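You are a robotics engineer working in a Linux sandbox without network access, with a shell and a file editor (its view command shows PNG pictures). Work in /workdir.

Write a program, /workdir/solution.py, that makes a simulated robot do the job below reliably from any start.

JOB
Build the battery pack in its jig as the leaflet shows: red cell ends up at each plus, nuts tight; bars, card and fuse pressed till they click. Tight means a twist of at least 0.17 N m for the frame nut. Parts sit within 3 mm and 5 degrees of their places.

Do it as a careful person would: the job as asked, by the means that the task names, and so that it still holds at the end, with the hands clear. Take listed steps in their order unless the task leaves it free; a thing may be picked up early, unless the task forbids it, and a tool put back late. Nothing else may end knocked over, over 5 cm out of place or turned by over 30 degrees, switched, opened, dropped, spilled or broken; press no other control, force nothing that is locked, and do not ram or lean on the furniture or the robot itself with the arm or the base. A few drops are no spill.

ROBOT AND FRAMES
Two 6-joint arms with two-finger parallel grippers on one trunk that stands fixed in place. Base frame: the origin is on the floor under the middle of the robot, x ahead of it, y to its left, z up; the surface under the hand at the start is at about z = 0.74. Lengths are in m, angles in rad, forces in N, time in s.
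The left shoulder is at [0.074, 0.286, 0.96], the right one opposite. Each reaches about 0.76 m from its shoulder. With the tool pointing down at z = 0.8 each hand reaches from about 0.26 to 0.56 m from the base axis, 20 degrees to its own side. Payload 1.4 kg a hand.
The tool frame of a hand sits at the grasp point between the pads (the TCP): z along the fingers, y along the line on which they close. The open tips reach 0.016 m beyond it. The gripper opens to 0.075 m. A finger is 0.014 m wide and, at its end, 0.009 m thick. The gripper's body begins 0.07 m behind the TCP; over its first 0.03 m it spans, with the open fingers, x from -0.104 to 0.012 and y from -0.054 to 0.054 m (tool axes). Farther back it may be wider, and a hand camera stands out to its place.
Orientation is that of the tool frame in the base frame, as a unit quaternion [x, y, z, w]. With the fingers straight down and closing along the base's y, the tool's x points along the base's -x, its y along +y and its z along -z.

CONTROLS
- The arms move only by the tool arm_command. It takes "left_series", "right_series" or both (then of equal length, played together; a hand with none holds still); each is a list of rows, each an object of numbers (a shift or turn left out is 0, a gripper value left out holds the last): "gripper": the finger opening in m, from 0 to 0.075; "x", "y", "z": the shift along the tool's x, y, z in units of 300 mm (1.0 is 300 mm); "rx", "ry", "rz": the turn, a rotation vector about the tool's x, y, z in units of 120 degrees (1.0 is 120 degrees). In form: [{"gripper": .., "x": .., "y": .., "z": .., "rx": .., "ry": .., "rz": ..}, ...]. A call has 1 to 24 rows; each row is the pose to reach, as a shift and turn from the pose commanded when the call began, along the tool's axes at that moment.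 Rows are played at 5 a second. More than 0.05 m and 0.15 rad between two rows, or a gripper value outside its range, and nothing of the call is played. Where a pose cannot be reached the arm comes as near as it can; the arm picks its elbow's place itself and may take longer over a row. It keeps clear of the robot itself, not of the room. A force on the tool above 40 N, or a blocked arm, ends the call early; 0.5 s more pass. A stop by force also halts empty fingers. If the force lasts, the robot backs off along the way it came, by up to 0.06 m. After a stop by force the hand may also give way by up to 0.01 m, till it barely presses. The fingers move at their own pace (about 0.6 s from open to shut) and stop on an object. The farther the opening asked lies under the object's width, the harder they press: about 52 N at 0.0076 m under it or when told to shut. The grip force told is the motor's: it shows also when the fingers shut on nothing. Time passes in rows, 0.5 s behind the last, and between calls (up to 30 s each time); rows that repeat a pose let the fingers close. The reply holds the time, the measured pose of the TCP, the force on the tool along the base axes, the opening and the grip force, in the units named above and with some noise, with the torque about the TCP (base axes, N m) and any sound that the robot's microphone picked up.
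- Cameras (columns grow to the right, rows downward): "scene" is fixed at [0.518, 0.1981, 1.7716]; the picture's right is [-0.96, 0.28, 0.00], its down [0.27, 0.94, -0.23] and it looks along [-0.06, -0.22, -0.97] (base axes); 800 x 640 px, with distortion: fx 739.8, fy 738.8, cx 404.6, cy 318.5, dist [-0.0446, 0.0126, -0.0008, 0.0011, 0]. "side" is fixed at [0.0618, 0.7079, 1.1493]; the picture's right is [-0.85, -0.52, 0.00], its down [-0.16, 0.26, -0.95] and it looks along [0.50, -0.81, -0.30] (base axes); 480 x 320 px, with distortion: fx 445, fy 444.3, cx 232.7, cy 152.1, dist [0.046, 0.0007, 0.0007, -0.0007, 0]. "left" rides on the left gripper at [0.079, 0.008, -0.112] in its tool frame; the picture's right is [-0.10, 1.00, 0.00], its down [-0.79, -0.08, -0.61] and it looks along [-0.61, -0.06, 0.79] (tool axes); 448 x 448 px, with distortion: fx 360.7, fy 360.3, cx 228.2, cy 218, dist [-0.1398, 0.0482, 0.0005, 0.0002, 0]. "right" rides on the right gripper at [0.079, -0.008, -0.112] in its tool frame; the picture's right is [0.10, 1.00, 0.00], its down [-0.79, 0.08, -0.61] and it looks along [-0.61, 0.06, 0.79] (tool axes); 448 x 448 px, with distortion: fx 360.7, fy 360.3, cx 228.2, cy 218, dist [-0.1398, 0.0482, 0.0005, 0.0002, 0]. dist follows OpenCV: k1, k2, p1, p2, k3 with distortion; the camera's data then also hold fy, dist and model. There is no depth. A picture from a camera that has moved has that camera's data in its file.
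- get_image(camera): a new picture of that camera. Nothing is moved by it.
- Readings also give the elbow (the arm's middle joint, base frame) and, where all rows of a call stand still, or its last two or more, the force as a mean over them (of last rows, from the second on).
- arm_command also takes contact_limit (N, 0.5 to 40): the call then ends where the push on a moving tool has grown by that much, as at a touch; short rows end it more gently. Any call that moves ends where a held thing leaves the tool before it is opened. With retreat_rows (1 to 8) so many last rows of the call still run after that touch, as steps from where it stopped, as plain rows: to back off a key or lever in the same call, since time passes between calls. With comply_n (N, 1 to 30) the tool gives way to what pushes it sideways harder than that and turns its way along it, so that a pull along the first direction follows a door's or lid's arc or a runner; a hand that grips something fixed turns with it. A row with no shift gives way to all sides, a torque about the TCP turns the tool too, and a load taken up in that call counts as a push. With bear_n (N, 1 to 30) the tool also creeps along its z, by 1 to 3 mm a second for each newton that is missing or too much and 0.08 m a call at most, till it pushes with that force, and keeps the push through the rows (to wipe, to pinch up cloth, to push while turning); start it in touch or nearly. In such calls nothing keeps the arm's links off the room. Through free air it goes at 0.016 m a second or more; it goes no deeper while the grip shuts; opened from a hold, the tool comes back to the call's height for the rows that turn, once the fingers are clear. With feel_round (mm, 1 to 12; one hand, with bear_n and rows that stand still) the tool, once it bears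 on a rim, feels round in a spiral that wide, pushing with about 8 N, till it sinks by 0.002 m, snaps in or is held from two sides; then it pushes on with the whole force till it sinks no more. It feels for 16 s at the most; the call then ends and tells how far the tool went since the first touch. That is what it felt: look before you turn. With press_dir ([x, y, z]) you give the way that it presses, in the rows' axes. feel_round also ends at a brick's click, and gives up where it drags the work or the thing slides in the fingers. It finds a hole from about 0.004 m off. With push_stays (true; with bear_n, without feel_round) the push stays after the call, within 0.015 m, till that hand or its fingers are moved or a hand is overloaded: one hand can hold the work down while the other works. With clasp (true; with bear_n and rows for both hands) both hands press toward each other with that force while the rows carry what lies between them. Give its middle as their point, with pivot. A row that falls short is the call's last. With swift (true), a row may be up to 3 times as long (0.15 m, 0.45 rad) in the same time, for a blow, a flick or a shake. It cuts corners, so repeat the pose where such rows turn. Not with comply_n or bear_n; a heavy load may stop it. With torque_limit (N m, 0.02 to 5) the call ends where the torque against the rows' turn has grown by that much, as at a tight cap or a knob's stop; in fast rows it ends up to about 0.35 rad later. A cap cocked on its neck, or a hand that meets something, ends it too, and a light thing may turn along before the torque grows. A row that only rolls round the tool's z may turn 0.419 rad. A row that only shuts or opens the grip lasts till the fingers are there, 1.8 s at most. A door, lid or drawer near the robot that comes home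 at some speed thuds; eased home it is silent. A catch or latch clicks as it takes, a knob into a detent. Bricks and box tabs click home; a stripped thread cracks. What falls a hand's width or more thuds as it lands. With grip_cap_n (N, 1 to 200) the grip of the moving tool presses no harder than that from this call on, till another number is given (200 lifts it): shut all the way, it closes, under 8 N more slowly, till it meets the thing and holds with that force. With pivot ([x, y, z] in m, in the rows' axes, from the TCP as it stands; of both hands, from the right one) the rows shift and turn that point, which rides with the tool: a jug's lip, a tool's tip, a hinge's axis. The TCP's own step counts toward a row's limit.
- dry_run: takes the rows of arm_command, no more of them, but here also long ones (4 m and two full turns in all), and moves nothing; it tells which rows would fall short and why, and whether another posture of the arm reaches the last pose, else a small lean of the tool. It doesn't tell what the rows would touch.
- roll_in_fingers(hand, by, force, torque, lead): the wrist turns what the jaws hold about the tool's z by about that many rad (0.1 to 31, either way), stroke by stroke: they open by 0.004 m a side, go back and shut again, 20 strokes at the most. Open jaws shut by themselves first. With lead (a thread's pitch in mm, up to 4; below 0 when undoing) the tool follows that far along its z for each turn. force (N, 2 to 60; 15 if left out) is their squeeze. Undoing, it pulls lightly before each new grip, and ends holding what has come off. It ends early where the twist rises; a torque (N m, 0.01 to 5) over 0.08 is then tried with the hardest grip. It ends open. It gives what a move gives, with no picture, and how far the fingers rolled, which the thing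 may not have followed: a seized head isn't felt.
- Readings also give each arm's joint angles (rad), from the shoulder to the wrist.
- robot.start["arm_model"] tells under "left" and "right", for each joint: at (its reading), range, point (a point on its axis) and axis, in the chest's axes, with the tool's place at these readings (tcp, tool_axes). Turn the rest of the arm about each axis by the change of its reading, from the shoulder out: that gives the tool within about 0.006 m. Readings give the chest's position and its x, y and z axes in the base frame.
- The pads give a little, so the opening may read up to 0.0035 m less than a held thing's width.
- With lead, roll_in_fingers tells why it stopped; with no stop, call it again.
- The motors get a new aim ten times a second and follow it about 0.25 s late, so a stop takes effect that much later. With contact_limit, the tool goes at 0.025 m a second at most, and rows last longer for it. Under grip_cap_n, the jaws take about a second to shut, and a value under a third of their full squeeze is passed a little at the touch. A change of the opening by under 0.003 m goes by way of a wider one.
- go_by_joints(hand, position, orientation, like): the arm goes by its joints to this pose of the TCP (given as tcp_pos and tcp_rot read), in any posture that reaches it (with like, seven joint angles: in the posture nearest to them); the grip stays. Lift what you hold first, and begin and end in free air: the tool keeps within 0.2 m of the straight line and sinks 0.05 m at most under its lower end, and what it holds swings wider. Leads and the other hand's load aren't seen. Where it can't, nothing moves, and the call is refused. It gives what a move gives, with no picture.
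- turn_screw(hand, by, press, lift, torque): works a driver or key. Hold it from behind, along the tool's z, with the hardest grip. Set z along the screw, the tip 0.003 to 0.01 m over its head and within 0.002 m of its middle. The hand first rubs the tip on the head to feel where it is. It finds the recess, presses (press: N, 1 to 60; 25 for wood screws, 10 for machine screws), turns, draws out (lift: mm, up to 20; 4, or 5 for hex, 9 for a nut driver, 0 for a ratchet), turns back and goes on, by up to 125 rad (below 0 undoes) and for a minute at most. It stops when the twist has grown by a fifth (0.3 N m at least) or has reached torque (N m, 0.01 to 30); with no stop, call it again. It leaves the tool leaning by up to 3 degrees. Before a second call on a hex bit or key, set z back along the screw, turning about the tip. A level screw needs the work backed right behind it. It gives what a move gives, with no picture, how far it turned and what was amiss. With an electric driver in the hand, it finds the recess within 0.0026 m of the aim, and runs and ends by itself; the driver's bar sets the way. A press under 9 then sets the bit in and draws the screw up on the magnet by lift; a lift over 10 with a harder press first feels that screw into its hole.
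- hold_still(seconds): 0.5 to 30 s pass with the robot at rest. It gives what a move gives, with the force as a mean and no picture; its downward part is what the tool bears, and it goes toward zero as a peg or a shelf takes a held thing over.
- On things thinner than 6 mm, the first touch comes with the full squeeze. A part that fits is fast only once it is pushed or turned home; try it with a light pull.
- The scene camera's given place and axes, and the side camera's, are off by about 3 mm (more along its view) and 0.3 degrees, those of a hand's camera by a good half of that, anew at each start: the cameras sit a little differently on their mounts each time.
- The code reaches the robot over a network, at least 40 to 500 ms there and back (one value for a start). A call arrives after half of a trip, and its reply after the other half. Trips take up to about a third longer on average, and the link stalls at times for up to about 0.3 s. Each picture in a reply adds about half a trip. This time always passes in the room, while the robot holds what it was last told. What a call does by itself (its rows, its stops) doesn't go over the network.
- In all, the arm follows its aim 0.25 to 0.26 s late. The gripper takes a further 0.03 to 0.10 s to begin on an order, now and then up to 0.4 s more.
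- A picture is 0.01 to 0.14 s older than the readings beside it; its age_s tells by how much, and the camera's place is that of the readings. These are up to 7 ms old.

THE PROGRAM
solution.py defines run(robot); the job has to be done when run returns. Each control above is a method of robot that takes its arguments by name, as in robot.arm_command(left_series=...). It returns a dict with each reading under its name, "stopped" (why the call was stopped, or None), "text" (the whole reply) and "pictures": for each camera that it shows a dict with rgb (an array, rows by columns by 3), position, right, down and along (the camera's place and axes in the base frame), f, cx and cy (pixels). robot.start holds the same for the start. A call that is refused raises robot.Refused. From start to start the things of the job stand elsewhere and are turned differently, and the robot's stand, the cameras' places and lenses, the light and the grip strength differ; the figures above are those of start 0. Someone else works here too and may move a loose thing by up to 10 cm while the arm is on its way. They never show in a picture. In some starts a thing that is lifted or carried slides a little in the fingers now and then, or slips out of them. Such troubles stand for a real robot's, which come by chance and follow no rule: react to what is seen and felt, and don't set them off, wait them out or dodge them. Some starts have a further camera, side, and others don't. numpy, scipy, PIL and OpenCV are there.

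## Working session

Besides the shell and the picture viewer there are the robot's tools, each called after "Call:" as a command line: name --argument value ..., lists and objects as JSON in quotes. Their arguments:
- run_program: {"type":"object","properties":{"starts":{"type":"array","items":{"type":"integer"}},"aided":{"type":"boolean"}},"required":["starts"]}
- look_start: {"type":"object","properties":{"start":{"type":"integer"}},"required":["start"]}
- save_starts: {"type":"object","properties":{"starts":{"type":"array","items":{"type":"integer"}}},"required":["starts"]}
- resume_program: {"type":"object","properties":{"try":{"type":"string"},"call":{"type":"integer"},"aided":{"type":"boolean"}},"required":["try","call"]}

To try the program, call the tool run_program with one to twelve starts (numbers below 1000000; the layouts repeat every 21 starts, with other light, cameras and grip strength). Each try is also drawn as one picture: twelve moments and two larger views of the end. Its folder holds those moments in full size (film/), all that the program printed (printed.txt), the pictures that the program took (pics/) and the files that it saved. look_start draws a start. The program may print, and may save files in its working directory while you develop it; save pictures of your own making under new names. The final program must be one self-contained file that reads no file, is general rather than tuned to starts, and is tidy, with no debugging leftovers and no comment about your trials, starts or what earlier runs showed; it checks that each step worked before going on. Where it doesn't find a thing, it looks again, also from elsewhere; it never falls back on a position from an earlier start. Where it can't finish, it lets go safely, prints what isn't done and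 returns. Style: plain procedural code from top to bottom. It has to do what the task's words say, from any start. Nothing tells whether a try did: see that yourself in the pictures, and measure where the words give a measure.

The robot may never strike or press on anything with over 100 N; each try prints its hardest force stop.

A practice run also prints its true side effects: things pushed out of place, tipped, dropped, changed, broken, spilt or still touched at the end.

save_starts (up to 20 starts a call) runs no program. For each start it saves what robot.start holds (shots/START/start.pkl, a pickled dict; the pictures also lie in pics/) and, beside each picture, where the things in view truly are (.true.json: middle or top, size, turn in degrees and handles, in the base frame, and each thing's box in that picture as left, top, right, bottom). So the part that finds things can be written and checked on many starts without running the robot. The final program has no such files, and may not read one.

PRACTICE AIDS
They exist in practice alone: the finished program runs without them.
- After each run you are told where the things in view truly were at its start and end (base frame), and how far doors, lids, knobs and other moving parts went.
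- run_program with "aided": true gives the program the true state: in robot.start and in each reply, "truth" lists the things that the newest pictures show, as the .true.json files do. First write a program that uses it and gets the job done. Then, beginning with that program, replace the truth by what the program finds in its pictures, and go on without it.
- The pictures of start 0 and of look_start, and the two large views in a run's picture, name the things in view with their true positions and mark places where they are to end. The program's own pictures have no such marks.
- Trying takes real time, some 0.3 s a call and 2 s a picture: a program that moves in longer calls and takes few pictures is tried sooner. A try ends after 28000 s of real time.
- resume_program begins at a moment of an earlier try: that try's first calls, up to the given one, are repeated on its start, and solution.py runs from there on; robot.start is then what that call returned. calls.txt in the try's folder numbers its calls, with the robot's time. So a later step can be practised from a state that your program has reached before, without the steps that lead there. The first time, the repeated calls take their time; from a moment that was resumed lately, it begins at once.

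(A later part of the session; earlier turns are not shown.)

```bash
cd /workdir && wc -l src/*.py && cat src/j_skills.py
```

```text
    81 src/a_geom.py
   155 src/b_parts.py
   200 src/c_filter.py
    13 src/col.py
   280 src/d_vision.py
   330 src/e_find.py
   394 src/f_plan.py
   206 src/g_move.py
    29 src/h_seats.py
   150 src/i_look.py
   403 src/j_skills.py
  2241 total

# ---------------------------------------------------------------- handling a part

JOLTED = np.array([1, 1, 1.5, 0.03, 0.03, 0.02])
# Where to aim, try by try, across and along the holder.
AIMS = np.array([(0, 0), (0, 0), (-1.3, 0), (1.3, 0), (0, 1.2), (0, -1.2)])
# A slanting hand slides ahead as it touches, so a thin part that is held by its edges is aimed short of its slot.
SHORT_AIMS = np.array([(-1.2, 0), (-2.4, 0), (-0.2, 0), (-1.6, 0.8), (-1.6, -0.8), (-3.6, 0), (0.8, 0), (-2.6, -0.8),
                       (-2.6, 0.8), (-4.8, 0)])
# The path on which the holder is slid over the jig's rim.
ZIGZAG = np.c_[6 * np.sin(np.arange(1, 25) * np.pi / 4), np.minimum(7, 10 * np.sin(np.arange(1, 25) * np.pi / 24)), np.zeros(24)]
NUT_GAP = 40
# The squeeze (N) and the twist (N m) with which a nut is run down, and with which it is tightened.
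RUNNING, TIGHTENING = (15, 0.11), (46, 0.26)
ROCKING = np.outer([0] * 8 + [3, 6, 6, 3, 0, -3, -6, -6, -3, 0, 0], (1, 0, 0))


def look_at(arm, thing, doubt):
    loosen(thing, doubt)
    return look(arm)


def approach(arm, thing, tool, gap):
    """Brings a hand over a pose on a part, and makes sure that the part is still there."""
    before = where(thing)
    travel(arm, raised(before @ tool, HOVER), gap)
    shot = look_at(arm, thing, NUDGED * (1 if thing.parent is world.table else 0.2))
    if thing.not_at and thing.parent is world.table:
        # A part that went astray may lie in another way than it seemed to from afar.
        search(shot, thing, RESTS[thing.kind], 1.05)
    if thing.found and thing.seen is False:
        lose(thing)
    shift = offset(before, where(thing))
    if not thing.found or length(shift[:3]) > 10 or length(shift[3:]) > 0.25:
        raise Trouble(f"the {thing.kind} is not where it was")
    servo(arm, raised(where(thing) @ tool, 20), 2.5, 0.03)
    look(arm)


def lift(arm, height=HOVER):
    check_move(arm, go(arm, raised(where(arm), height), 15))


def pull_out(arm, holder):
    """Draws a part gently out of the pack, and lets go of it if the pack would come along. The parts
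    that are drawn out have not been heard to click, but a catch that holds has taken all the same."""
    thing, goal, clicks = arm.held, raised(arm.read, 7), world.clicks
    caught = any(seat.part is thing and seat.clicks and length((where(thing) - pose_of(seat.spot))[:3, 3]) < 3 for seat in world.seats)
    for _ in range(5):
        if not play(arm, between(arm.read, goal, 0.7), contact_limit=3)["stopped"] or goal[2, 3] - arm.read[2, 3] < 2.5:
            world.clicks = clicks
            return
    leave_on(arm, holder)
    set_fingers(arm, thing.width + 2 * SLACK)
    world.clicks += caught
    for seat in world.seats:
        seat.presses = 0
    raise Trouble(f"the {thing.kind} holds against a pull")


def pick(leg):
    arm, thing, wider = leg.arm, leg.thing, np.array([8, 4, 0])
    costs = crowding(np.array([where(thing) @ leg.grip] * 3), leg.width + wider, room_around(thing))
    gap = leg.width + 2 * SLACK + wider[np.minimum(costs, 9).argmin()]
    approach(arm, thing, leg.grip, gap)
    servo(arm, where(thing) @ leg.grip, 0.8)
    miss = offset(where(thing) @ leg.grip, where(arm)) * (1, 0, 1, 0, 1, 0)
    set_fingers(arm, 0)
    if abs(arm.gap + 1.5 - leg.width) > 3.5 or arm.gap < 1:
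        set_fingers(arm, gap)
        lose(thing)
        raise Trouble(f"the fingers missed the {thing.kind}")
    base = thing.parent
    aside, roll = (0.15, 0.01 + leg.roll / 2) if leg.width > 7 else (1, 0.06)
    lean = 0.012 if base is world.table and not thing.not_at else 0.025
    settle(thing, arm, np.linalg.inv(moved(leg.grip, miss)), [0.5, aside, 0.5, roll, lean, 0.01], PADS)
    arm.held, thing.width, thing.not_at = thing, leg.width, []
    if base.kind == "holder":
        pull_out(arm, base)
    lift(arm)


def hand_over(arm, spot, height, aim=(0, 0)):
    """The pose of a hand that holds its part so high over a spot."""
    return pose((*where(spot.base)[:2, :2] @ aim, height)) @ where(spot.base) @ spot.held @ np.linalg.inv(arm.held.local)


def line_up(arm, spot, aim, rim):
    """Brings the held part to just over the rim of its spot, going by the hand's camera."""
    thing = arm.held
    if spot.base.kind == "holder":
        loosen(spot.base, IN_PLAY)
    look(arm)
    if not np.isfinite(strain(arm, hand_over(arm, spot, spot.short), 0.4)) or not thing.seen:
        raise Trouble(f"the {thing.kind} has shifted too far in the fingers")
    servo(arm, hand_over(arm, spot, rim + 5, aim), 1.5)
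    look(arm)
    servo(arm, hand_over(arm, spot, rim + 2.5, aim), 0.6, 0.008, 5)


def standing_out(thing, spot):
    """How high the part's highest-riding end stands above its place."""
    corners = np.vstack(thing.shape.corners) * (not is_round(thing.kind))
    return (apply(where(thing), corners) - apply(pose_of(spot), corners))[:, 2].max()


def is_in(thing, spot, height):
    return standing_out(thing, spot) < height and length(where(thing)[:2, 3] - pose_of(spot)[:2, 3]) < 4.5


def feel_way(arm, spot):
    """Slides the held part about on the rim of its spot, with a light push, till it drops in."""
    if arm.held.kind != "holder":
        bear_down(arm, 8, feel_round=4)
        return
    lengthwise = np.sign(offset(where(arm.held), pose_of(spot))[1])
    for sign in lengthwise, -lengthwise, lengthwise, -lengthwise:
        if standing_out(arm.held, spot) > 3.2:
            back = offset(where(arm.held), pose_of(spot))[:3] * (1, 1, 0)
            shifts = sign * ZIGZAG + np.minimum(np.linspace(0, 4, 24), 1)[:, None] * back
            bear_down(arm, 4, shifts @ pose_of(spot)[:3, :3].T)


def sink_in(arm, spot):
    """Lowers the held part into a spot, and aims anew where it stays on the rim. A cell, or a thin part
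    that is held by its edges, would tip in the fingers if it felt for its way."""
    thing, clicks, rim = arm.held, world.clicks, spot.depth + bool(spot.short)
    is_cell, by_edges = thing.kind.endswith("cell"), thing.kind in THIN_PARTS and thing.width > THIN
    # A cell's foot can be seen only while it is above its neighbours, and a long part may have tipped.
    high = thing.kind.endswith(("cell", "holder", "frame")) and np.isfinite(strain(arm, hand_over(arm, spot, 70)))
    entry = 70 if high else spot.depth + 20
    travel(arm, hand_over(arm, spot, entry))
    for aim in SHORT_AIMS if by_edges else AIMS:
        line_up(arm, spot, aim, rim)
        lower(arm, standing_out(thing, spot) + (2 if thing.kind == "holder" else 0.5) - spot.short)
        if standing_out(thing, spot) > spot.rest and not is_cell and not by_edges:
            feel_way(arm, spot)
        look(arm)
        if is_in(thing, spot, spot.rest) or world.clicks > clicks:
            return
        if thing.kind.endswith("bar") and standing_out(thing, spot) > spot.depth + 1.5:
            raise Trouble(f"the {thing.kind} has tipped in the fingers")
        rim = np.clip(standing_out(thing, spot) - 1, rim, spot.depth + 4)
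        lift(arm, (entry if is_cell else rim + 10) - standing_out(thing, spot))
    raise Trouble(f"the {thing.kind} does not go into its place")


def leave_on(arm, base):
    thing, arm.held = arm.held, None
    settle(thing, base, np.linalg.inv(where(base)) @ where(thing), JOLTED)


def note_seated(thing, spot):
    settle(thing, spot.base, spot.local, JOLTED * (1, 1, 1, 1, 2, 1))


def let_go(arm, spot, clicked=False):
    """Leaves the held part in a spot. A thin one may then drop into its slot, or stay as it was held."""
    thing = arm.held
    ease_off(arm)
    leave_on(arm, spot.base)
    if spot.base is world.table:
        settle(thing, spot.base, spot.local, NUDGED)
    elif clicked or spot.base.kind == "card rack":
        note_seated(thing, spot)
    set_fingers(arm, thing.width + 2 * SLACK)
    unsettle(arm)
    lift(arm, 25)
    shot = look(arm)
    if thing.kind in THIN_PARTS and spot.base.kind == "holder" and not clicked:
        search(shot, thing, [], 0.8)


def put_down(arm, spot):
    if spot.depth:
        sink_in(arm, spot)
    else:
        travel(arm, hand_over(arm, spot, 20))
        look(arm)
        servo(arm, hand_over(arm, spot, 11), 2.5)
        lower(arm, 13)
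    let_go(arm, spot)


def stroke(arm, nut, angles, squeeze, twist):
    """Grips a nut, turns it clockwise through these angles and lets go. Tells what stopped the turn."""
    axis, start = pose(where(nut)[:3, 3]), where(arm)
    path = [axis @ pose((0, 0, -0.3 * angle), (0, 0, -angle)) @ np.linalg.inv(axis) @ start for angle in angles]
    reply = play(arm, [arm.read] + [reading_for(arm, tool) for tool in path], 0, grip_cap_n=squeeze, torque_limit=twist)
    play(arm, [arm.read], NUT_GAP, grip_cap_n=200)
    unsettle(arm)
    return reply["stopped"] or ""


def swing(arm, nut, spot, yaws, end):
    """Turns an open hand round a nut to one of these yaws, and looks at it."""
    tools = round_nut(nut, yaws)
    now = (tools[:, :3, 0] @ where(arm)[:3, 0]).argmax()
    steps = np.linspace(now, end, abs(end - now) // 2 + 2).round().astype(int)
    check_move(arm, play(arm, [reading_for(arm, tools[k]) for k in steps[1:]], swift=True))
    loosen(spot.base, 3 * IN_PLAY)
    height = np.clip(nut.local[2, 3] - spot.local[2, 3], 0, spot.rest)
    settle(nut, spot.base, raised(spot.local, height), [0.3, 0.3, 0.8, 0.005, 0.005, 0])
    look(arm)


def tighten(nut, spot):
    """Runs down a nut that sits on its post with a light grip, and then tightens it slowly with a firm one."""
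    arm, yaws = plan_strokes(nut)
    entry = strain(arm, raised(round_nut(nut, yaws), HOVER)).argmin()
    approach(arm, nut, np.linalg.inv(where(nut)) @ round_nut(nut, yaws)[entry], NUT_GAP)
    servo(arm, round_nut(nut, yaws)[entry], 1.5)
    for end in len(yaws) - 1, len(yaws) // 2, 0:
        swing(arm, nut, spot, yaws, end)
    down = tight = False
    for _ in range(450 // len(yaws)):
        if tight or nut.misses:
            break
        servo(arm, round_nut(nut, yaws)[0], 1.2, 0.02, 2)
        stop = stroke(arm, nut, 0.02 * np.arange(1, 24), *TIGHTENING) if down else stroke(arm, nut, yaws[0] - yaws[1:], *RUNNING)
        swing(arm, nut, spot, yaws, 0)
        tight = down and ("torque" in stop or "twist" in stop) and is_in(nut, spot, 3)
        down = bool(stop) or not down and is_in(nut, spot, 0)
    swing(arm, nut, spot, yaws, entry)
    lift(arm)
    return tight


def thumb(thing, spot):
    """Presses on a part with the shut fingers, and rocks it across the holder. A thin one that leans is first drawn upright."""
    arm, tool = plan_press(thing, spot)
    approach(arm, thing, tool, 0)
    servo(arm, raised(where(thing) @ tool, 3), 0.7)
    clicks, upright = world.clicks, (top_of(thing, pose_of(spot)) - top_of(thing, where(thing))) * (1, 1, 0)
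    lower(arm, 8)
    if thing.kind in THIN_PARTS and 2.5 < length(upright) < 10:
        bear_down(arm, 4, np.linspace(0, 1, 10)[:, None] * upright)
    if world.clicks == clicks:
        bear_down(arm, 25, ROCKING @ where(spot.base)[:3, :3].T)
    if world.clicks > clicks:
        note_seated(thing, spot)
    lift(arm, 25)
    shot = look_at(arm, thing, JOLTED * (world.clicks <= clicks))
    if thing.kind in THIN_PARTS and world.clicks <= clicks:
        search(shot, thing, [], 0.8)
    if thing.seen:
        thing.not_at = []


def install(arm, seat, spot):
    """Puts the held part in its seat."""
    seat.part, seat.spot, seat.presses, clicks = arm.held, spot, 0, world.clicks
    sink_in(arm, spot)
    if seat.clicks and world.clicks == clicks and not spot.short:
        bear_down(arm, 20, feel_round=3)
    let_go(arm, spot, world.clicks > clicks)


def has_clicked(seat):
    return seat.clicks and world.clicks > sum(other.clicks for other in world.seats if other.done)


def is_waiting(seat):
    """Tells if a part sits in its seat, and has only to be made fast. A nut is never taken off again."""
    thing = seat.part
    return bool(thing) and (has_clicked(seat) or thing.found and is_in(thing, seat.spot, seat.rest)
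                            and (seat.presses < 4 or thing.kind == "nut"))


def fasten(seat):
    """Screws or presses home the part that sits in a seat. If a click is still missing, a part
    that went in before it may have come loose, so those are pressed again too."""
    thing = seat.part
    seat.presses += 1

    def is_home():
        doubtful = thing.seen is False or thing.not_at and thing.kind != "nut"
        return has_clicked(seat) if seat.clicks else not doubtful and is_in(thing, seat.spot, 2.5)

    if thing.kind != "nut" and not is_home():
        thumb(thing, seat.spot)
    for other in world.seats if seat.presses == 3 and is_in(thing, seat.spot, 1.5) else []:
        if other.done and other.clicks and not is_home():
            thumb(other.part, other.spot)
    if thing.kind == "nut" and not tighten(thing, seat.spot) or not is_home():
        raise Trouble(f"the {thing.kind} is not fast in its place")
    settle(thing, seat.spot.base, seat.spot.local, [1, 1, 0.3, 0.005, 0.005, 0.005])
    seat.done = thing.found = True


def drag(thing):
    """Slides a part that no grasp can take to where there is more room and reach."""
    way = plan_drag(thing)
    if way is None:
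        lose(thing)
        raise Trouble(f"the {thing.kind} cannot be reached")
    arm = way.arm
    approach(arm, thing, way.tool, 0)
    servo(arm, raised(where(thing) @ way.tool, 3 * way.pressed), 1.2)
    start = where(arm)
    if way.pressed:
        lower(arm, 8)
        bear_down(arm, 6, np.linspace(0, 1, 24)[:, None] * (reading_for(arm, pose(way.shift) @ where(arm)) - arm.read)[:3, 3])
    else:
        go(arm, pose(way.shift) @ start, 5, contact_limit=12)
        go(arm, pose(-5 * way.shift / length(way.shift)) @ where(arm))
    went = (where(arm) - start)[:3, 3] * (1, 1, 0)
    settle(thing, world.table, np.linalg.inv(where(world.table)) @ pose(went) @ where(thing), 2 * NUDGED)
    lift(arm, 25)
    shot = look(arm)
    if where(thing)[2, 2] < 0.85 or not thing.seen:
        thing.seen = None
        search_all(shot, [thing], None, [1.05])


def note_trouble(trouble):
    print(trouble)
    for arm in world.arms:
        arm.failures.append(where(arm))


def clear_hands():
    """After a trouble: sets down what a hand still holds, and takes the hands up."""
    for arm in world.arms:
        for _ in range(2):
            if arm.held and has_hold(arm):
                try:
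                    lift(arm, 25)
                    put_down(arm, spare_spot(arm))
                except world.faults as trouble:
                    note_trouble(trouble)
        if arm.held:
            thing = arm.held
            if has_hold(arm):
                go(arm, raised(where(arm), table_level() - where(arm)[2, 3]), 3, contact_limit=5)
            leave_on(arm, world.table)
            lose(thing)
            set_fingers(arm, thing.width + 2 * SLACK)
        if where(arm)[2, 3] < table_level() + 130:
            go(arm, raised(where(arm), HOVER), 15)


def lies_on_pack(thing):
    x, y, _ = apply(np.linalg.inv(where(first("jig"))) @ where(thing), thing.shape.middle)
    return is_loose(thing) and thing.parent is world.table and abs(x) < 45 and abs(y) < 145


def advance(seat):
    """Takes the next step toward filling a seat."""
    if is_waiting(seat):
        fasten(seat)
        return
    survey()
    things = [thing for thing in known() if thing.kind == seat.kind and is_loose(thing)]
    if is_waiting(seat):
        return
    if not things:
        raise Trouble(f"no {seat.kind} is to be seen")
    awkward = next(filter(lies_on_pack, known()), things[0])
    leg = choose_leg(things, seat) or plan_fetch(awkward)
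    if leg is None:
        drag(awkward)
        return
    pick(leg)
    if leg.spot is None:
        look(leg.arm)
        put_down(leg.arm, spare_spot(leg.arm))
    elif leg.spot.base.kind == seat.base:
        install(leg.arm, seat, leg.spot)
    else:
        put_down(leg.arm, leg.spot)


def attempt(step, *arguments):
    """Runs a step, and frees the hands if it goes wrong."""
    try:
        step(*arguments)
    except world.faults as trouble:
        note_trouble(trouble)
        clear_hands()


def fill_seats():
    """Fills the seats in their order, as far as that works."""
    while not all(seat.done for seat in world.seats):
        seat = next(seat for seat in world.seats if not seat.done)
        if seat.tries == 18:
            return
        seat.tries += 1
        attempt(advance, seat)


def run(robot):
    try:
        set_up(robot)
        attempt(get_bearings)
        fill_seats()
        for arm in 2 * world.arms:
            attempt(park, arm)
    except world.faults as trouble:
        print(trouble)
    left = [seat.kind for seat in world.seats if not seat.done]
    print("Not done: " + ", ".join(left) if left else "The battery pack is built.")
```

```bash
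cd /workdir && cat src/f_plan.py src/h_seats.py
```

```text
# ---------------------------------------------------------------- grasps

PAD = 9
PADS = (0, 0, PAD)
HOVER = 40
SLACK = 3
THIN = 10
CHEST_FRONT, CHEST_TOP = 164, 872
BAR_GRIPS = [(0, 16, (0, -8, 8), (15, 12, 17.5)), (1, 40, (0, -3.5, 3.5), (15, 11, 5))]
CELL_GRIP = (0, 18, (0, -2, 2), (57, 50, 33, 12))
# For each kind: the axis that the fingers close along, the width there, and where the pads
# may lie along the other level axis and along z, the best first. Thin parts are held poorly by their faces.
GRIPS = {
    "holder": [(0, 56.5, (0, -15, 15, -30, 30, -50, 50), (11, 14))],
    "frame": [(0, 30.5, (0, -20, 20, -45, 45, -70, 70, -100, 100), (9, 11.5))],
    "plus cell": [CELL_GRIP],
    "minus cell": [CELL_GRIP],
    "nut": [(0, 23, (0,), (11, 13, 4.5))],
    "blue bar": BAR_GRIPS,
    "yellow bar": [(0, 16, (0, -12, 12, -28, 28), (15, 12, 17.5))],
    "red bar": BAR_GRIPS,
    "card": [(1, 60, (0, -3, 3, -6, 6, -7, 7), (31, 35, 25)), (0, 6.5, (0,), (35.5, 38.5))],
    "fuse": [(1, 28.4, (0, -3, 3, -5.2, 5.2, -7.6, 7.6, -9.3, 9.3), (22, 26)), (0, 8.7, (0,), (26, 29))],
}


@cache
def symmetries(kind):
    """The turns about a part's z that leave it the same."""
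    count = 24 if is_round(kind) else 2 if kind.endswith(("bar", "fuse")) else 1
    return np.array([pose(turn=(0, 0, 2 * np.pi * k / count)) for k in range(count)])


def hand_skin():
    """Points over a hand that grips nothing, and opens by SLACK a side: x, y, z, the way they
    move as it opens, and how much room they need (0 to 2)."""
    rows = []
    fingers = [(lattice(x, (-0.5 * side, (thick + SLACK) * side), z), side, piece // 2)
               for side in BOTH for piece, (x, thick, z) in enumerate(FINGER_BLOCKS)]
    for block, side, need in fingers + [(block, 0, 2) for block in BODY]:
        sizes = [length(block[-1] - block[-1 - step]) for step in (4, 2, 1)]
        shares = lattice(*[np.linspace(0, 1, int(size / (6.5, 11, 18)[need]) + 2) for size in sizes])
        shares = shares[((shares == 0) | (shares == 1)).any(1)]
        points = np.where(lattice((0, 1), (0, 1), (0, 1)), shares[:, None], 1 - shares[:, None]).prod(2) @ block
        rows += [(*point, side, need) for point in points]
    return np.array(rows, np.float32)


SKIN = hand_skin()
PAD_FACE = lattice(evenly(-7, 7, 1), [0], evenly(2, TIP, 1))
# The corners of a hand that come nearest to the table.
OUTPOSTS = np.float32([(-7, 0, TIP), (7, 0, TIP), (-31, 0, 5), (-49, 0, -11), (-104, 0, -46.5), (88, 0, -104), (102, 0, -123)])


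def hand_points(tools, widths):
    tools = np.float32(tools)
    opening = np.float32(widths)[:, None] / 2 * tools[:, :3, 1]
    return SKIN[:, :3] @ tools[:, :3, :3].transpose(0, 2, 1) + tools[:, None, :3, 3] + opening[:, None] * SKIN[:, 3, None]


@cache
def grips_of(kind):
    """All the poses of a hand on a part, with their widths and how poorly they hold."""
    rows = []
    for rank, (axis, width, alongs, heights) in enumerate(GRIPS[kind]):
        for sign in BOTH if len(symmetries(kind)) == 1 else (1,):
            closing = sign * np.eye(3)[axis]
            upright = pose_of_axes([np.cross(closing, (0, 0, -1)), closing, (0, 0, -1)], 0)
            for angle, along, height in lattice(np.arange(0, 360, 5) * DEG, alongs, heights):
                pads = pose(along * np.eye(3)[1 - axis] + (0, 0, height), closing * angle) @ upright
                cost = (40 if width < THIN else 2 * rank) + 3 * abs(along) / max(max(alongs), 10) + abs(height - heights[0]) / 8
                rows.append((pads @ pose((0, 0, -PAD)), width, cost))
    tools, widths, costs = map(np.array, zip(*rows))
    solids = shape_of(kind).solids
    body = hand_points(tools, widths)[:, SKIN[:, 3] == 0].reshape(-1, 3)
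    free = ~np.any([is_inside(solid, body, 8).reshape(len(tools), -1).any(1) for solid in solids], 0)
    touch = np.array([is_inside(solids[0], apply(tool, PAD_FACE), 0).mean() for tool in tools])
    free &= touch > [0.22 * touch[widths == width].max() for width in widths]
    return Record(tools=tools[free], widths=widths[free], costs=np.float32(costs[free]))


def room_around(*left_out):
    """Height maps of everything but these parts, each with a wider margin than the one before."""
    things = [thing for thing in known(*left_out) if thing.parent.kind != "arm"]
    heights = np.maximum(height_map(things), world.strangers)
    heights[:world.top.any(1).argmax() - 4] -= 50
    return np.array([cv2.dilate(heights, cv2.getStructuringElement(cv2.MORPH_ELLIPSE, (2 * cells + 1,) * 2)) + above
                     for cells, above in ((0, 0.8), (1, 0.8), (2, 1.5), (4, 6), (8, 14))])


def crowding(tools, widths, room):
    """A cost for how near the hand comes to things at each pose; infinite where it would touch them."""
    costs, need = np.zeros(len(tools)), np.int32(SKIN[:, 4])
    for start in range(0, len(tools), 100):
        batch = slice(start, start + 100)
        points = hand_points(tools[batch], widths[batch])
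        rows, columns = map_cells(points)
        cells = np.ravel_multi_index((need, rows, columns), room.shape)
        for level, cost in ((2, 0.7), (1, 4), (0, np.inf)):
            costs[batch][(room[level:].ravel()[cells] > points[..., 2] - float(table_level())).any(1)] = cost
    return costs


def body_room(reads):
    """How far ahead of the robot's base axis the hand stays, where it is lower than the chest's top."""
    corners = np.c_[np.vstack(BODY), np.ones(8 * len(BODY))].T
    return (reads[..., 0, :] @ corners + 3 * np.maximum(reads[..., 2, :] @ corners - CHEST_TOP, 0)).min(-1)


def strain(arm, tools, caution=1.0):
    """A cost for how near its limits and the robot's chest the arm is at each pose; infinite beyond them."""
    joints = joints_to_reach(arm, tools)
    slack = np.minimum(joints - arm.limits[0], arm.limits[1] - joints).min(-1)
    elbow = arm.bends[2] + arm.signs[2] * (joints[..., 2] - arm.at[2])
    room = body_room(tool_at(arm, joints)) - CHEST_FRONT
    cost = 4 * np.exp(-slack / 0.15) + 3 * np.exp((0.42 - elbow) / 0.22) + np.maximum(20 - room, 0) / 3
    return np.where((slack > 0.07 * caution - 0.045) & (elbow > 0.17 + 0.25 * caution) & (room > 14 * caution - 4), cost, np.inf)


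def effort(arm, tools, lift):
    """The strain at each pose and above it, with a cost for being like one at which a step went wrong."""
    costs = np.maximum(strain(arm, tools), strain(arm, raised(tools, lift)))
    for failed in arm.failures:
        near = length(tools[:, :2, 3] - failed[:2, 3]) < 25
        costs += 5 * (near & ((tools[:, :3, :3] * failed[:3, :3]).sum((1, 2)) > 2.97))
    return costs


# ---------------------------------------------------------------- planning a part's way

# What it costs to take a part anew, and to go on from a stand in the rack.
REGRASP, STANDING = 7, 20
# How a thin part may lean as it goes into a slot, which leaves the hand more room.
LEANS = {"card": (0, -0.16, 0.16, -0.23, 0.23), "fuse": (0, -0.17, 0.17, -0.27, 0.27)}
STROKE_STEP = 0.14


def station(thing, place, room, lift=HOVER):
    """A place of a part, with the cost of each way to hold it there (by arm, equal turn and grip)."""
    tools = (place @ symmetries(thing.kind))[:, None] @ thing.grips.tools
    pitch = np.arctan2(-tools[..., 2, 0], -tools[..., 2, 2])
    use = (np.abs(tools[..., 2, 1]) < 0.3) & (pitch > -42 * DEG) & (pitch < 72 * DEG)
    corners = OUTPOSTS @ tools[use][:, :3, :3].transpose(0, 2, 1) + tools[use][:, None, :3, 3]
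    use[use] = (room[0][map_cells(corners)] < corners[..., 2] - table_level()).all(1)
    costs = np.full((len(world.arms), *use.shape), np.inf, np.float32)
    for row, arm in zip(costs, world.arms):
        row[use] = effort(arm, tools[use], lift)
    return Record(place=place, costs=costs + np.float32((pitch / DEG - 10) / 30) ** 2, checked=False, toll=np.inf)


def station_at(thing, spot, room, toll=np.inf):
    """The station of a spot; a way may end there at this toll, and some more if the part has to lean."""
    stop = station(thing, raised(where(spot.base) @ spot.held, spot.short), room, spot.depth + 20 if spot.depth else HOVER)
    stop.spot, stop.toll = spot, toll + 3 * bool(spot.lean) + 150 * spot.lean ** 2
    return stop


def check_room(thing, stop, room):
    """Adds to a station's costs how near the hand comes to other things. Fingers on the faces of a thin
    part need less room than the rough shape of the hand takes."""
    turns, grips = np.nonzero(np.isfinite(stop.costs).any(0))
    tools, widths = stop.place @ symmetries(thing.kind)[turns] @ thing.grips.tools[grips], thing.grips.widths[grips]
    stop.costs[:, turns, grips] += crowding(tools, widths - 12 * (widths < THIN), room)
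    stop.checked = True
    return stop


def is_as_usual(thing):
    """Tells if a part stands upright or lies in its usual way."""
    usual = resting(thing.shape, RESTS[thing.kind][0])[2, :3]
    return where(thing)[2, 2] > 0.8 or (where(thing) @ symmetries(thing.kind))[:, 2, :3].dot(usual).max() > 0.8


def free_spots(thing, turn, room):
    """The spots on the table where a part that is turned so may be put down for a new grasp."""
    spots = []
    taken = (room[3] > 7) | (cv2.erode(world.top, np.ones((15, 15), np.uint8)) == 0)
    rest = resting(thing.shape, turn)
    corners = apply(rest, np.vstack(thing.shape.corners))
    sole = lattice(*[evenly(low - 6, high + 6, 6) for low, high in zip(corners.min(0)[:2], corners.max(0)[:2])], [0])
    centres = lattice(np.arange(260, 620, 20), np.arange(-400, 401, 20), [table_level()])
    for yaw in np.arange(0, 2 * np.pi / (len(symmetries(thing.kind)) if rest[2, 2] > 0.9 else 1) - 0.01, 15 * DEG):
        spin = pose(turn=(0, 0, yaw))
        free = centres[~taken[map_cells(centres[:, None] + apply(spin, sole))].any(1)]
        while len(free):
            spots.append(spot_on(world.table, np.linalg.inv(where(world.table)) @ pose(free[0]) @ spin @ rest))
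            free = free[length(free - free[0]) > (50 if is_round(thing.kind) and rest[2, 2] > 0.9 else 70)]
    return spots


def stands_for(thing):
    """The spots in the card's slot of its rack, where a thin part stands upright for a new grasp."""
    if thing.kind not in THIN_PARTS:
        return []
    depth = {"card": 14.1, "fuse": 11.2}[thing.kind]
    return [spot_on(first("card rack"), pose((-25, 0, 16.9 - depth), (0, 0, yaw)), depth, depth - 2.2, lean)
            for yaw in (0, np.pi)[:3 - len(symmetries(thing.kind))] for lean in LEANS[thing.kind]]


def best_way(thing, start, stops):
    """The cheapest way from station to station: its cost and its legs as (to, arm, grip)."""
    costs, tolls = np.array([stop.costs.min(1) for stop in stops]), np.float32([stop.toll for stop in stops])
    onward, holding = tolls, []
    for _ in range(4 if np.isinf(tolls).any() else 1):
        table = costs + onward[:, None, None]
        holding.append((table.min(0) + thing.grips.costs, table.argmin(0)))
        onward = np.where(np.isinf(tolls), (costs + holding[-1][0]).min((1, 2)) + REGRASP, tolls)
    legs, total = [], (start.costs.min(1) + holding[-1][0]).min()
    while np.isinf(start.toll) and np.isfinite(total):
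        value, following = holding.pop()
        arm, grip = np.unravel_index((start.costs.min(1) + value).argmin(), value.shape)
        start = stops[following[arm, grip]]
        legs.append((start, arm, grip))
    return total, legs


def turned(spot, turn):
    return Record(**vars(spot) | {"local": spot.local @ turn, "held": spot.held @ turn})


def plan(thing, seat, by_table):
    """The first leg of a part's best way to its seat, or None."""
    thing.grips, room = grips_of(thing.kind), room_around(thing)
    start = check_room(thing, station(thing, where(thing), room), room)
    stops = [station_at(thing, spot_on(first(seat.base), seat.local, seat.depth, seat.rest, lean), room, 0)
             for lean in LEANS.get(thing.kind, [0])]
    if by_table:
        turns = RESTS[thing.kind][:1 if is_as_usual(thing) else 2]
        stops += [station_at(thing, spot, room) for turn in turns for spot in free_spots(thing, turn, room)]
        stops += [station_at(thing, spot, room, STANDING) for spot in stands_for(thing) if where(thing)[2, 2] < 0.8]
    cost, legs = best_way(thing, start, stops)
    while [check_room(thing, stop, room) for stop, _, _ in legs if not stop.checked]:
        cost, legs = best_way(thing, start, stops)
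    if not legs:
        return None
    stop, arm, grip = legs[0]
    begin, end = (symmetries(thing.kind)[there.costs[arm, :, grip].argmin()] for there in (start, stop))
    return Record(cost=cost, thing=thing, arm=world.arms[arm], grip=begin @ thing.grips.tools[grip],
                  width=thing.grips.widths[grip], roll=0, spot=turned(stop.spot, end @ begin.T), legs=legs)


def choose_leg(things, seat):
    """The best next move toward a seat of any of these parts; the wider searches are made only where needed."""
    legs = []
    for by_table, enough in ((False, 11), (True, np.inf)):
        legs += filter(None, (plan(thing, seat, by_table) for thing in things))
        if any(leg.cost < enough for leg in legs):
            return min(legs, key=lambda leg: leg.cost)
    return None


def plan_fetch(thing):
    """Any grasp that lifts a part, with the hand rolled outward if it is too far off for a square one; or None."""
    room, grips = room_around(thing), grips_of(thing.kind)
    for roll in 0, 0.12, 0.22, 0.32:
        rolled = [pose(PADS, (sign * roll, 0, 0)) @ pose((0, 0, -PAD)) for sign in BOTH]
        ways = np.array([equal @ grips.tools @ turn for equal in symmetries(thing.kind) for turn in rolled]).reshape(-1, 4, 4)
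        tools, widths = where(thing) @ ways, np.resize(grips.widths, len(ways)) + 10 * roll
        costs = np.array([effort(arm, tools, HOVER) for arm in world.arms]) + np.resize(grips.costs, len(ways))
        costs[:, tools[:, 2, 2] > -0.5] = np.inf
        usable = np.isfinite(costs).any(0)
        costs[:, usable] += crowding(tools[usable], widths[usable], room)
        arm, way = np.unravel_index(costs.argmin(), costs.shape)
        if np.isfinite(costs[arm, way]):
            return Record(thing=thing, arm=world.arms[arm], grip=ways[way], width=widths[way], roll=roll, spot=None)
    return None


def spare_spot(arm):
    """Where a hand can put down what it holds: in one of its ways of resting, or else just as it is held."""
    thing, room = arm.held, room_around()
    as_held = [offset(np.eye(4), pointing_down((0, 0, 0), 0, pitch) @ thing.local)[3:] / DEG for pitch in (0, 0.4, 0.8)]
    for turns in RESTS[thing.kind], as_held:
        spots = stands_for(thing) + [spot for turn in turns for spot in free_spots(thing, turn, room)]
        spots = [turned(spot, equal) for spot in spots for equal in symmetries(thing.kind)]
        places = np.array([raised(where(spot.base) @ spot.held, spot.short) for spot in spots])
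        tools = places @ np.linalg.inv(thing.local)
        costs = effort(arm, tools, HOVER) + length(tools[:, :3, 3] - where(arm)[:3, 3]) / 200 + 3 * (tools - places)[:, 2, 2]
        costs += np.maximum(MAP_X[world.top.any(1).argmax()] + 100 - places[:, 0, 3], 0) / 10
        for index in np.argsort(costs)[:min(np.isfinite(costs).sum(), 300)]:
            if np.isfinite(crowding(tools[[index]], [thing.width], room)[0]):
                return spots[index]
    raise Trouble(f"there is no room to put the {thing.kind} down")


def top_of(thing, place):
    body = apply(place, thing.shape.corners[0])
    return np.r_[body[body[:, 2] > body[:, 2].max() - 3].mean(0)[:2], body[:, 2].max()]


def ways_onto(top, room, width=0):
    """Poses of a shut hand with its tips on a point, and their costs for each arm."""
    angles = lattice(np.arange(-180, 180, 10), np.arange(-20, 65, 10))
    tools = np.array([pointing_down(top, yaw, pitch) @ pose((-7 * np.sign(pitch), 0, -TIP)) for yaw, pitch in angles * DEG])
    near = crowding(raised(tools, 1), np.full(len(tools), width), room) + (angles[:, 1] / 15) ** 2
    return tools, np.array([near + effort(arm, tools, HOVER) for arm in world.arms])


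def plan_press(thing, spot):
    """The arm that presses a part into a spot, and its pose on the part. A slanting hand would slide under
    the load. On a thin part the tips stand crosswise, and a little away from the cells."""
    thin, top = thing.kind in THIN_PARTS, top_of(thing, where(thing))
    end, across = (top_of(thing, pose_of(spot)), where(spot.base)[:3, 0]) if thin else (top, np.zeros(3))
    tools, costs = ways_onto(end - 2.5 * across, room_around(thing), -12 * thin)
    costs += 40 * length(np.cross(tools[:, :3, 1], across)) ** 2 + 150 * length(tools[:, :2, 2]) ** 2
    arm, way = np.unravel_index(costs.argmin(), costs.shape)
    if np.isinf(costs[arm, way]):
        raise Trouble(f"the {thing.kind} cannot be pressed")
    return world.arms[arm], np.linalg.inv(where(thing)) @ pose(top - end) @ tools[way]


def round_nut(nut, yaws):
    """The poses of a hand that has a nut between its pads, at these yaws."""
    return np.array([pointing_down(where(nut)[:3, 3] + (0, 0, 11 + PAD), yaw) for yaw in yaws])


def plan_strokes(nut):
    """The arm that can turn a nut farthest in one stroke, and the yaws along that stroke."""
    yaws = np.arange(0, -10, -STROKE_STEP)
    tools = round_nut(nut, yaws)
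    costs = np.array([strain(arm, tools) for arm in world.arms])
    for count in (23, 19, 15, 11, 7):
        worst = np.lib.stride_tricks.sliding_window_view(costs, count, 1).max(-1)
        arm, begin = np.unravel_index(worst.argmin(), worst.shape)
        if worst[arm, begin] < 2.5 + 25 / count:
            return world.arms[arm], yaws[begin:][:count]
    raise Trouble("the nut cannot be turned")


def shifts_to_grip(thing, room):
    """The straight shifts on the table that bring a part nearer to a place where it can be gripped, the best first."""
    place, points = where(thing), thing.shape.edges[::4, :3]
    sole = apply(place, points - 3 * np.sign(points - thing.shape.middle))
    across = np.arange(-340, 341, 20)
    shifts = lattice(np.arange(-160, 81, 20), across, [0])
    ends = map_cells(sole + shifts[:, None])
    free = ((room[2][ends] < 3) & (cv2.erode(world.top, np.ones((21, 21), np.uint8))[ends] > 0)).all(1)
    costs = np.full(len(shifts), 1e3, np.float32)
    for k in np.flatnonzero(free):
        grip = check_room(thing, station(thing, pose(shifts[k]) @ place, room), room).costs.min()
        costs[k] = min(grip + max(sole[:, 0].mean() + shifts[k, 0] - 480, 0) / 15, 1e3)
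    for _ in range(40):
        onward = cv2.erode(costs.reshape(-1, len(across)), cv2.getStructuringElement(cv2.MORPH_CROSS, (3, 3)))
        costs[free] = np.minimum(costs, onward.ravel() + 2)[free]
    costs += length(shifts) / 60
    ways = [k for k in np.argsort(costs) if costs[k] < 1e3 and 15 < length(shifts[k]) < 130
            and room[0][map_cells(sole + np.linspace(0.15, 1, 20)[:, None, None] * shifts[k])].max() < 3]
    return [shifts[k] for k in ways if costs[k] < costs[ways[0]] + 5]


def shifts_to_topple(thing):
    """The shifts of its top that tip a long part from its side onto its underside, or from its head onto a side."""
    across, _, up = (where(thing)[:3, :3].T * (1, 1, 0))
    return [-15 * up * length(up)] if length(up) > 0.5 else [15 * across, -15 * across]


def ways_behind(thing, shift, room):
    """Poses of a shut hand that stands with its side square behind a low part, and their costs for each arm."""
    way, middle = shift / length(shift), apply(where(thing), thing.shape.middle)
    squarest = max(np.vstack([where(thing)[:3, :3].T, -where(thing)[:3, :3].T]) * (1, 1, 0), key=way.dot)
    askew, way = squarest @ way < 0.94, squarest / length(squarest)
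    back = middle + way * (((apply(where(thing), np.vstack(thing.shape.corners)) - middle) @ way).min() - 15)
    tools, near = [], []
    for side, pitch, aside in lattice(BOTH, np.arange(-20, 65, 10) * DEG, (0, -3, 3, -6, 6, -9, 9)):
        above_tip = (middle[2] - table_level() - 3 - 7 * abs(np.sin(pitch))) / np.cos(pitch)
        tools.append(pointing_down(back + aside * np.cross(way, (0, 0, 1)), np.arctan2(way[1], way[0]) + side * np.pi / 2, pitch)
                     @ pose((0, 0, above_tip - TIP)))
        near.append((pitch / (25 * DEG)) ** 2 + abs(aside) / 2)
    tools = np.array(tools)
    near += crowding(tools, np.zeros(len(tools)), room) + (np.inf if askew else 0)
    return tools, np.array([near + effort(arm, tools, HOVER) for arm in world.arms])


def plan_drag(thing):
    """How a part is slid or tipped over: pushed from behind if there is room, else pressed from above. Or None."""
    room = room_around(thing)
    if height_map([thing]).max() > 45:
        return None
    onto = ways_onto(top_of(thing, where(thing)), room)
    toppled = where(thing)[2, 2] < 0.85 and thing.kind.endswith(("bar", "frame"))
    shifts = shifts_to_topple(thing) if toppled else shifts_to_grip(thing, room)[:12]
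    for pressed, shift in product((True,) if toppled else (False, True), shifts):
        tools, costs = onto if pressed else ways_behind(thing, shift, room)
        usable = np.isfinite(costs).any(0)
        if usable.any():
            tools = tools[usable]
            near = [crowding(pose(share * shift) @ tools, np.zeros(len(tools)), room) for share in np.linspace(0.1, 1, 7)]
            total = costs[:, usable] + np.max(near, 0) + [strain(arm, pose(shift) @ tools) for arm in world.arms]
            arm, way = np.unravel_index(total.argmin(), total.shape)
            if np.isfinite(total[arm, way]):
                return Record(arm=world.arms[arm], tool=np.linalg.inv(where(thing)) @ tools[way], pressed=pressed,
                              shift=shift * (1 + 8 / length(shift)))
    return None

# ---------------------------------------------------------------- the leaflet

def seat(kind, base, at, depth, rest, clicks=False):
    """Where a part goes on another one, how far it sinks into it on the way, and by how much at the
    most it stands out when it has found its way in."""
    return Record(kind=kind, base=base, local=pose(at), depth=depth, rest=rest, clicks=clicks, part=None, tries=0, done=False)


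def leaflet_steps():
    cells = [seat(kind, "holder", (ROW, POCKETS[i], 4.5), 13.2, 4)
             for kind, pockets in (("plus cell", (0, 1, 4, 5)), ("minus cell", (2, 3, 6, 7))) for i in pockets]
    return [seat("holder", "jig", (0, 0, 11.2), 6.8, 4.7), *cells,
            seat("frame", "holder", (ROW, 0, 61.6), 26.4, 3.5),
            *[seat("nut", "holder", (ROW, y, 74.1), 13.9, 10) for y in POSTS],
            *[seat(kind, "holder", (ROW, y, 70.7), 3.9, 3, True)
              for kind, y in (("blue bar", -67.2), ("yellow bar", 0), ("red bar", 67.2))],
            seat("card", "holder", (-18.7, -35.1, 4), 13.7, 10, True),
            seat("fuse", "holder", (-18.7, 50.1, 6.5), 11.2, 9, True)]


def spot_on(base, local, depth=0, rest=0, lean=0):
    """A place for a part. One that is held leaning there is let go a little short of it."""
    held = local @ pose((0, 0, 3), (0, lean, 0)) @ pose((0, 0, -3))
    return Record(base=base, local=local, depth=depth, rest=rest + 4 * abs(lean), lean=lean, held=held, short=4 * bool(lean))


def pose_of(spot):
    return where(spot.base) @ spot.local
```

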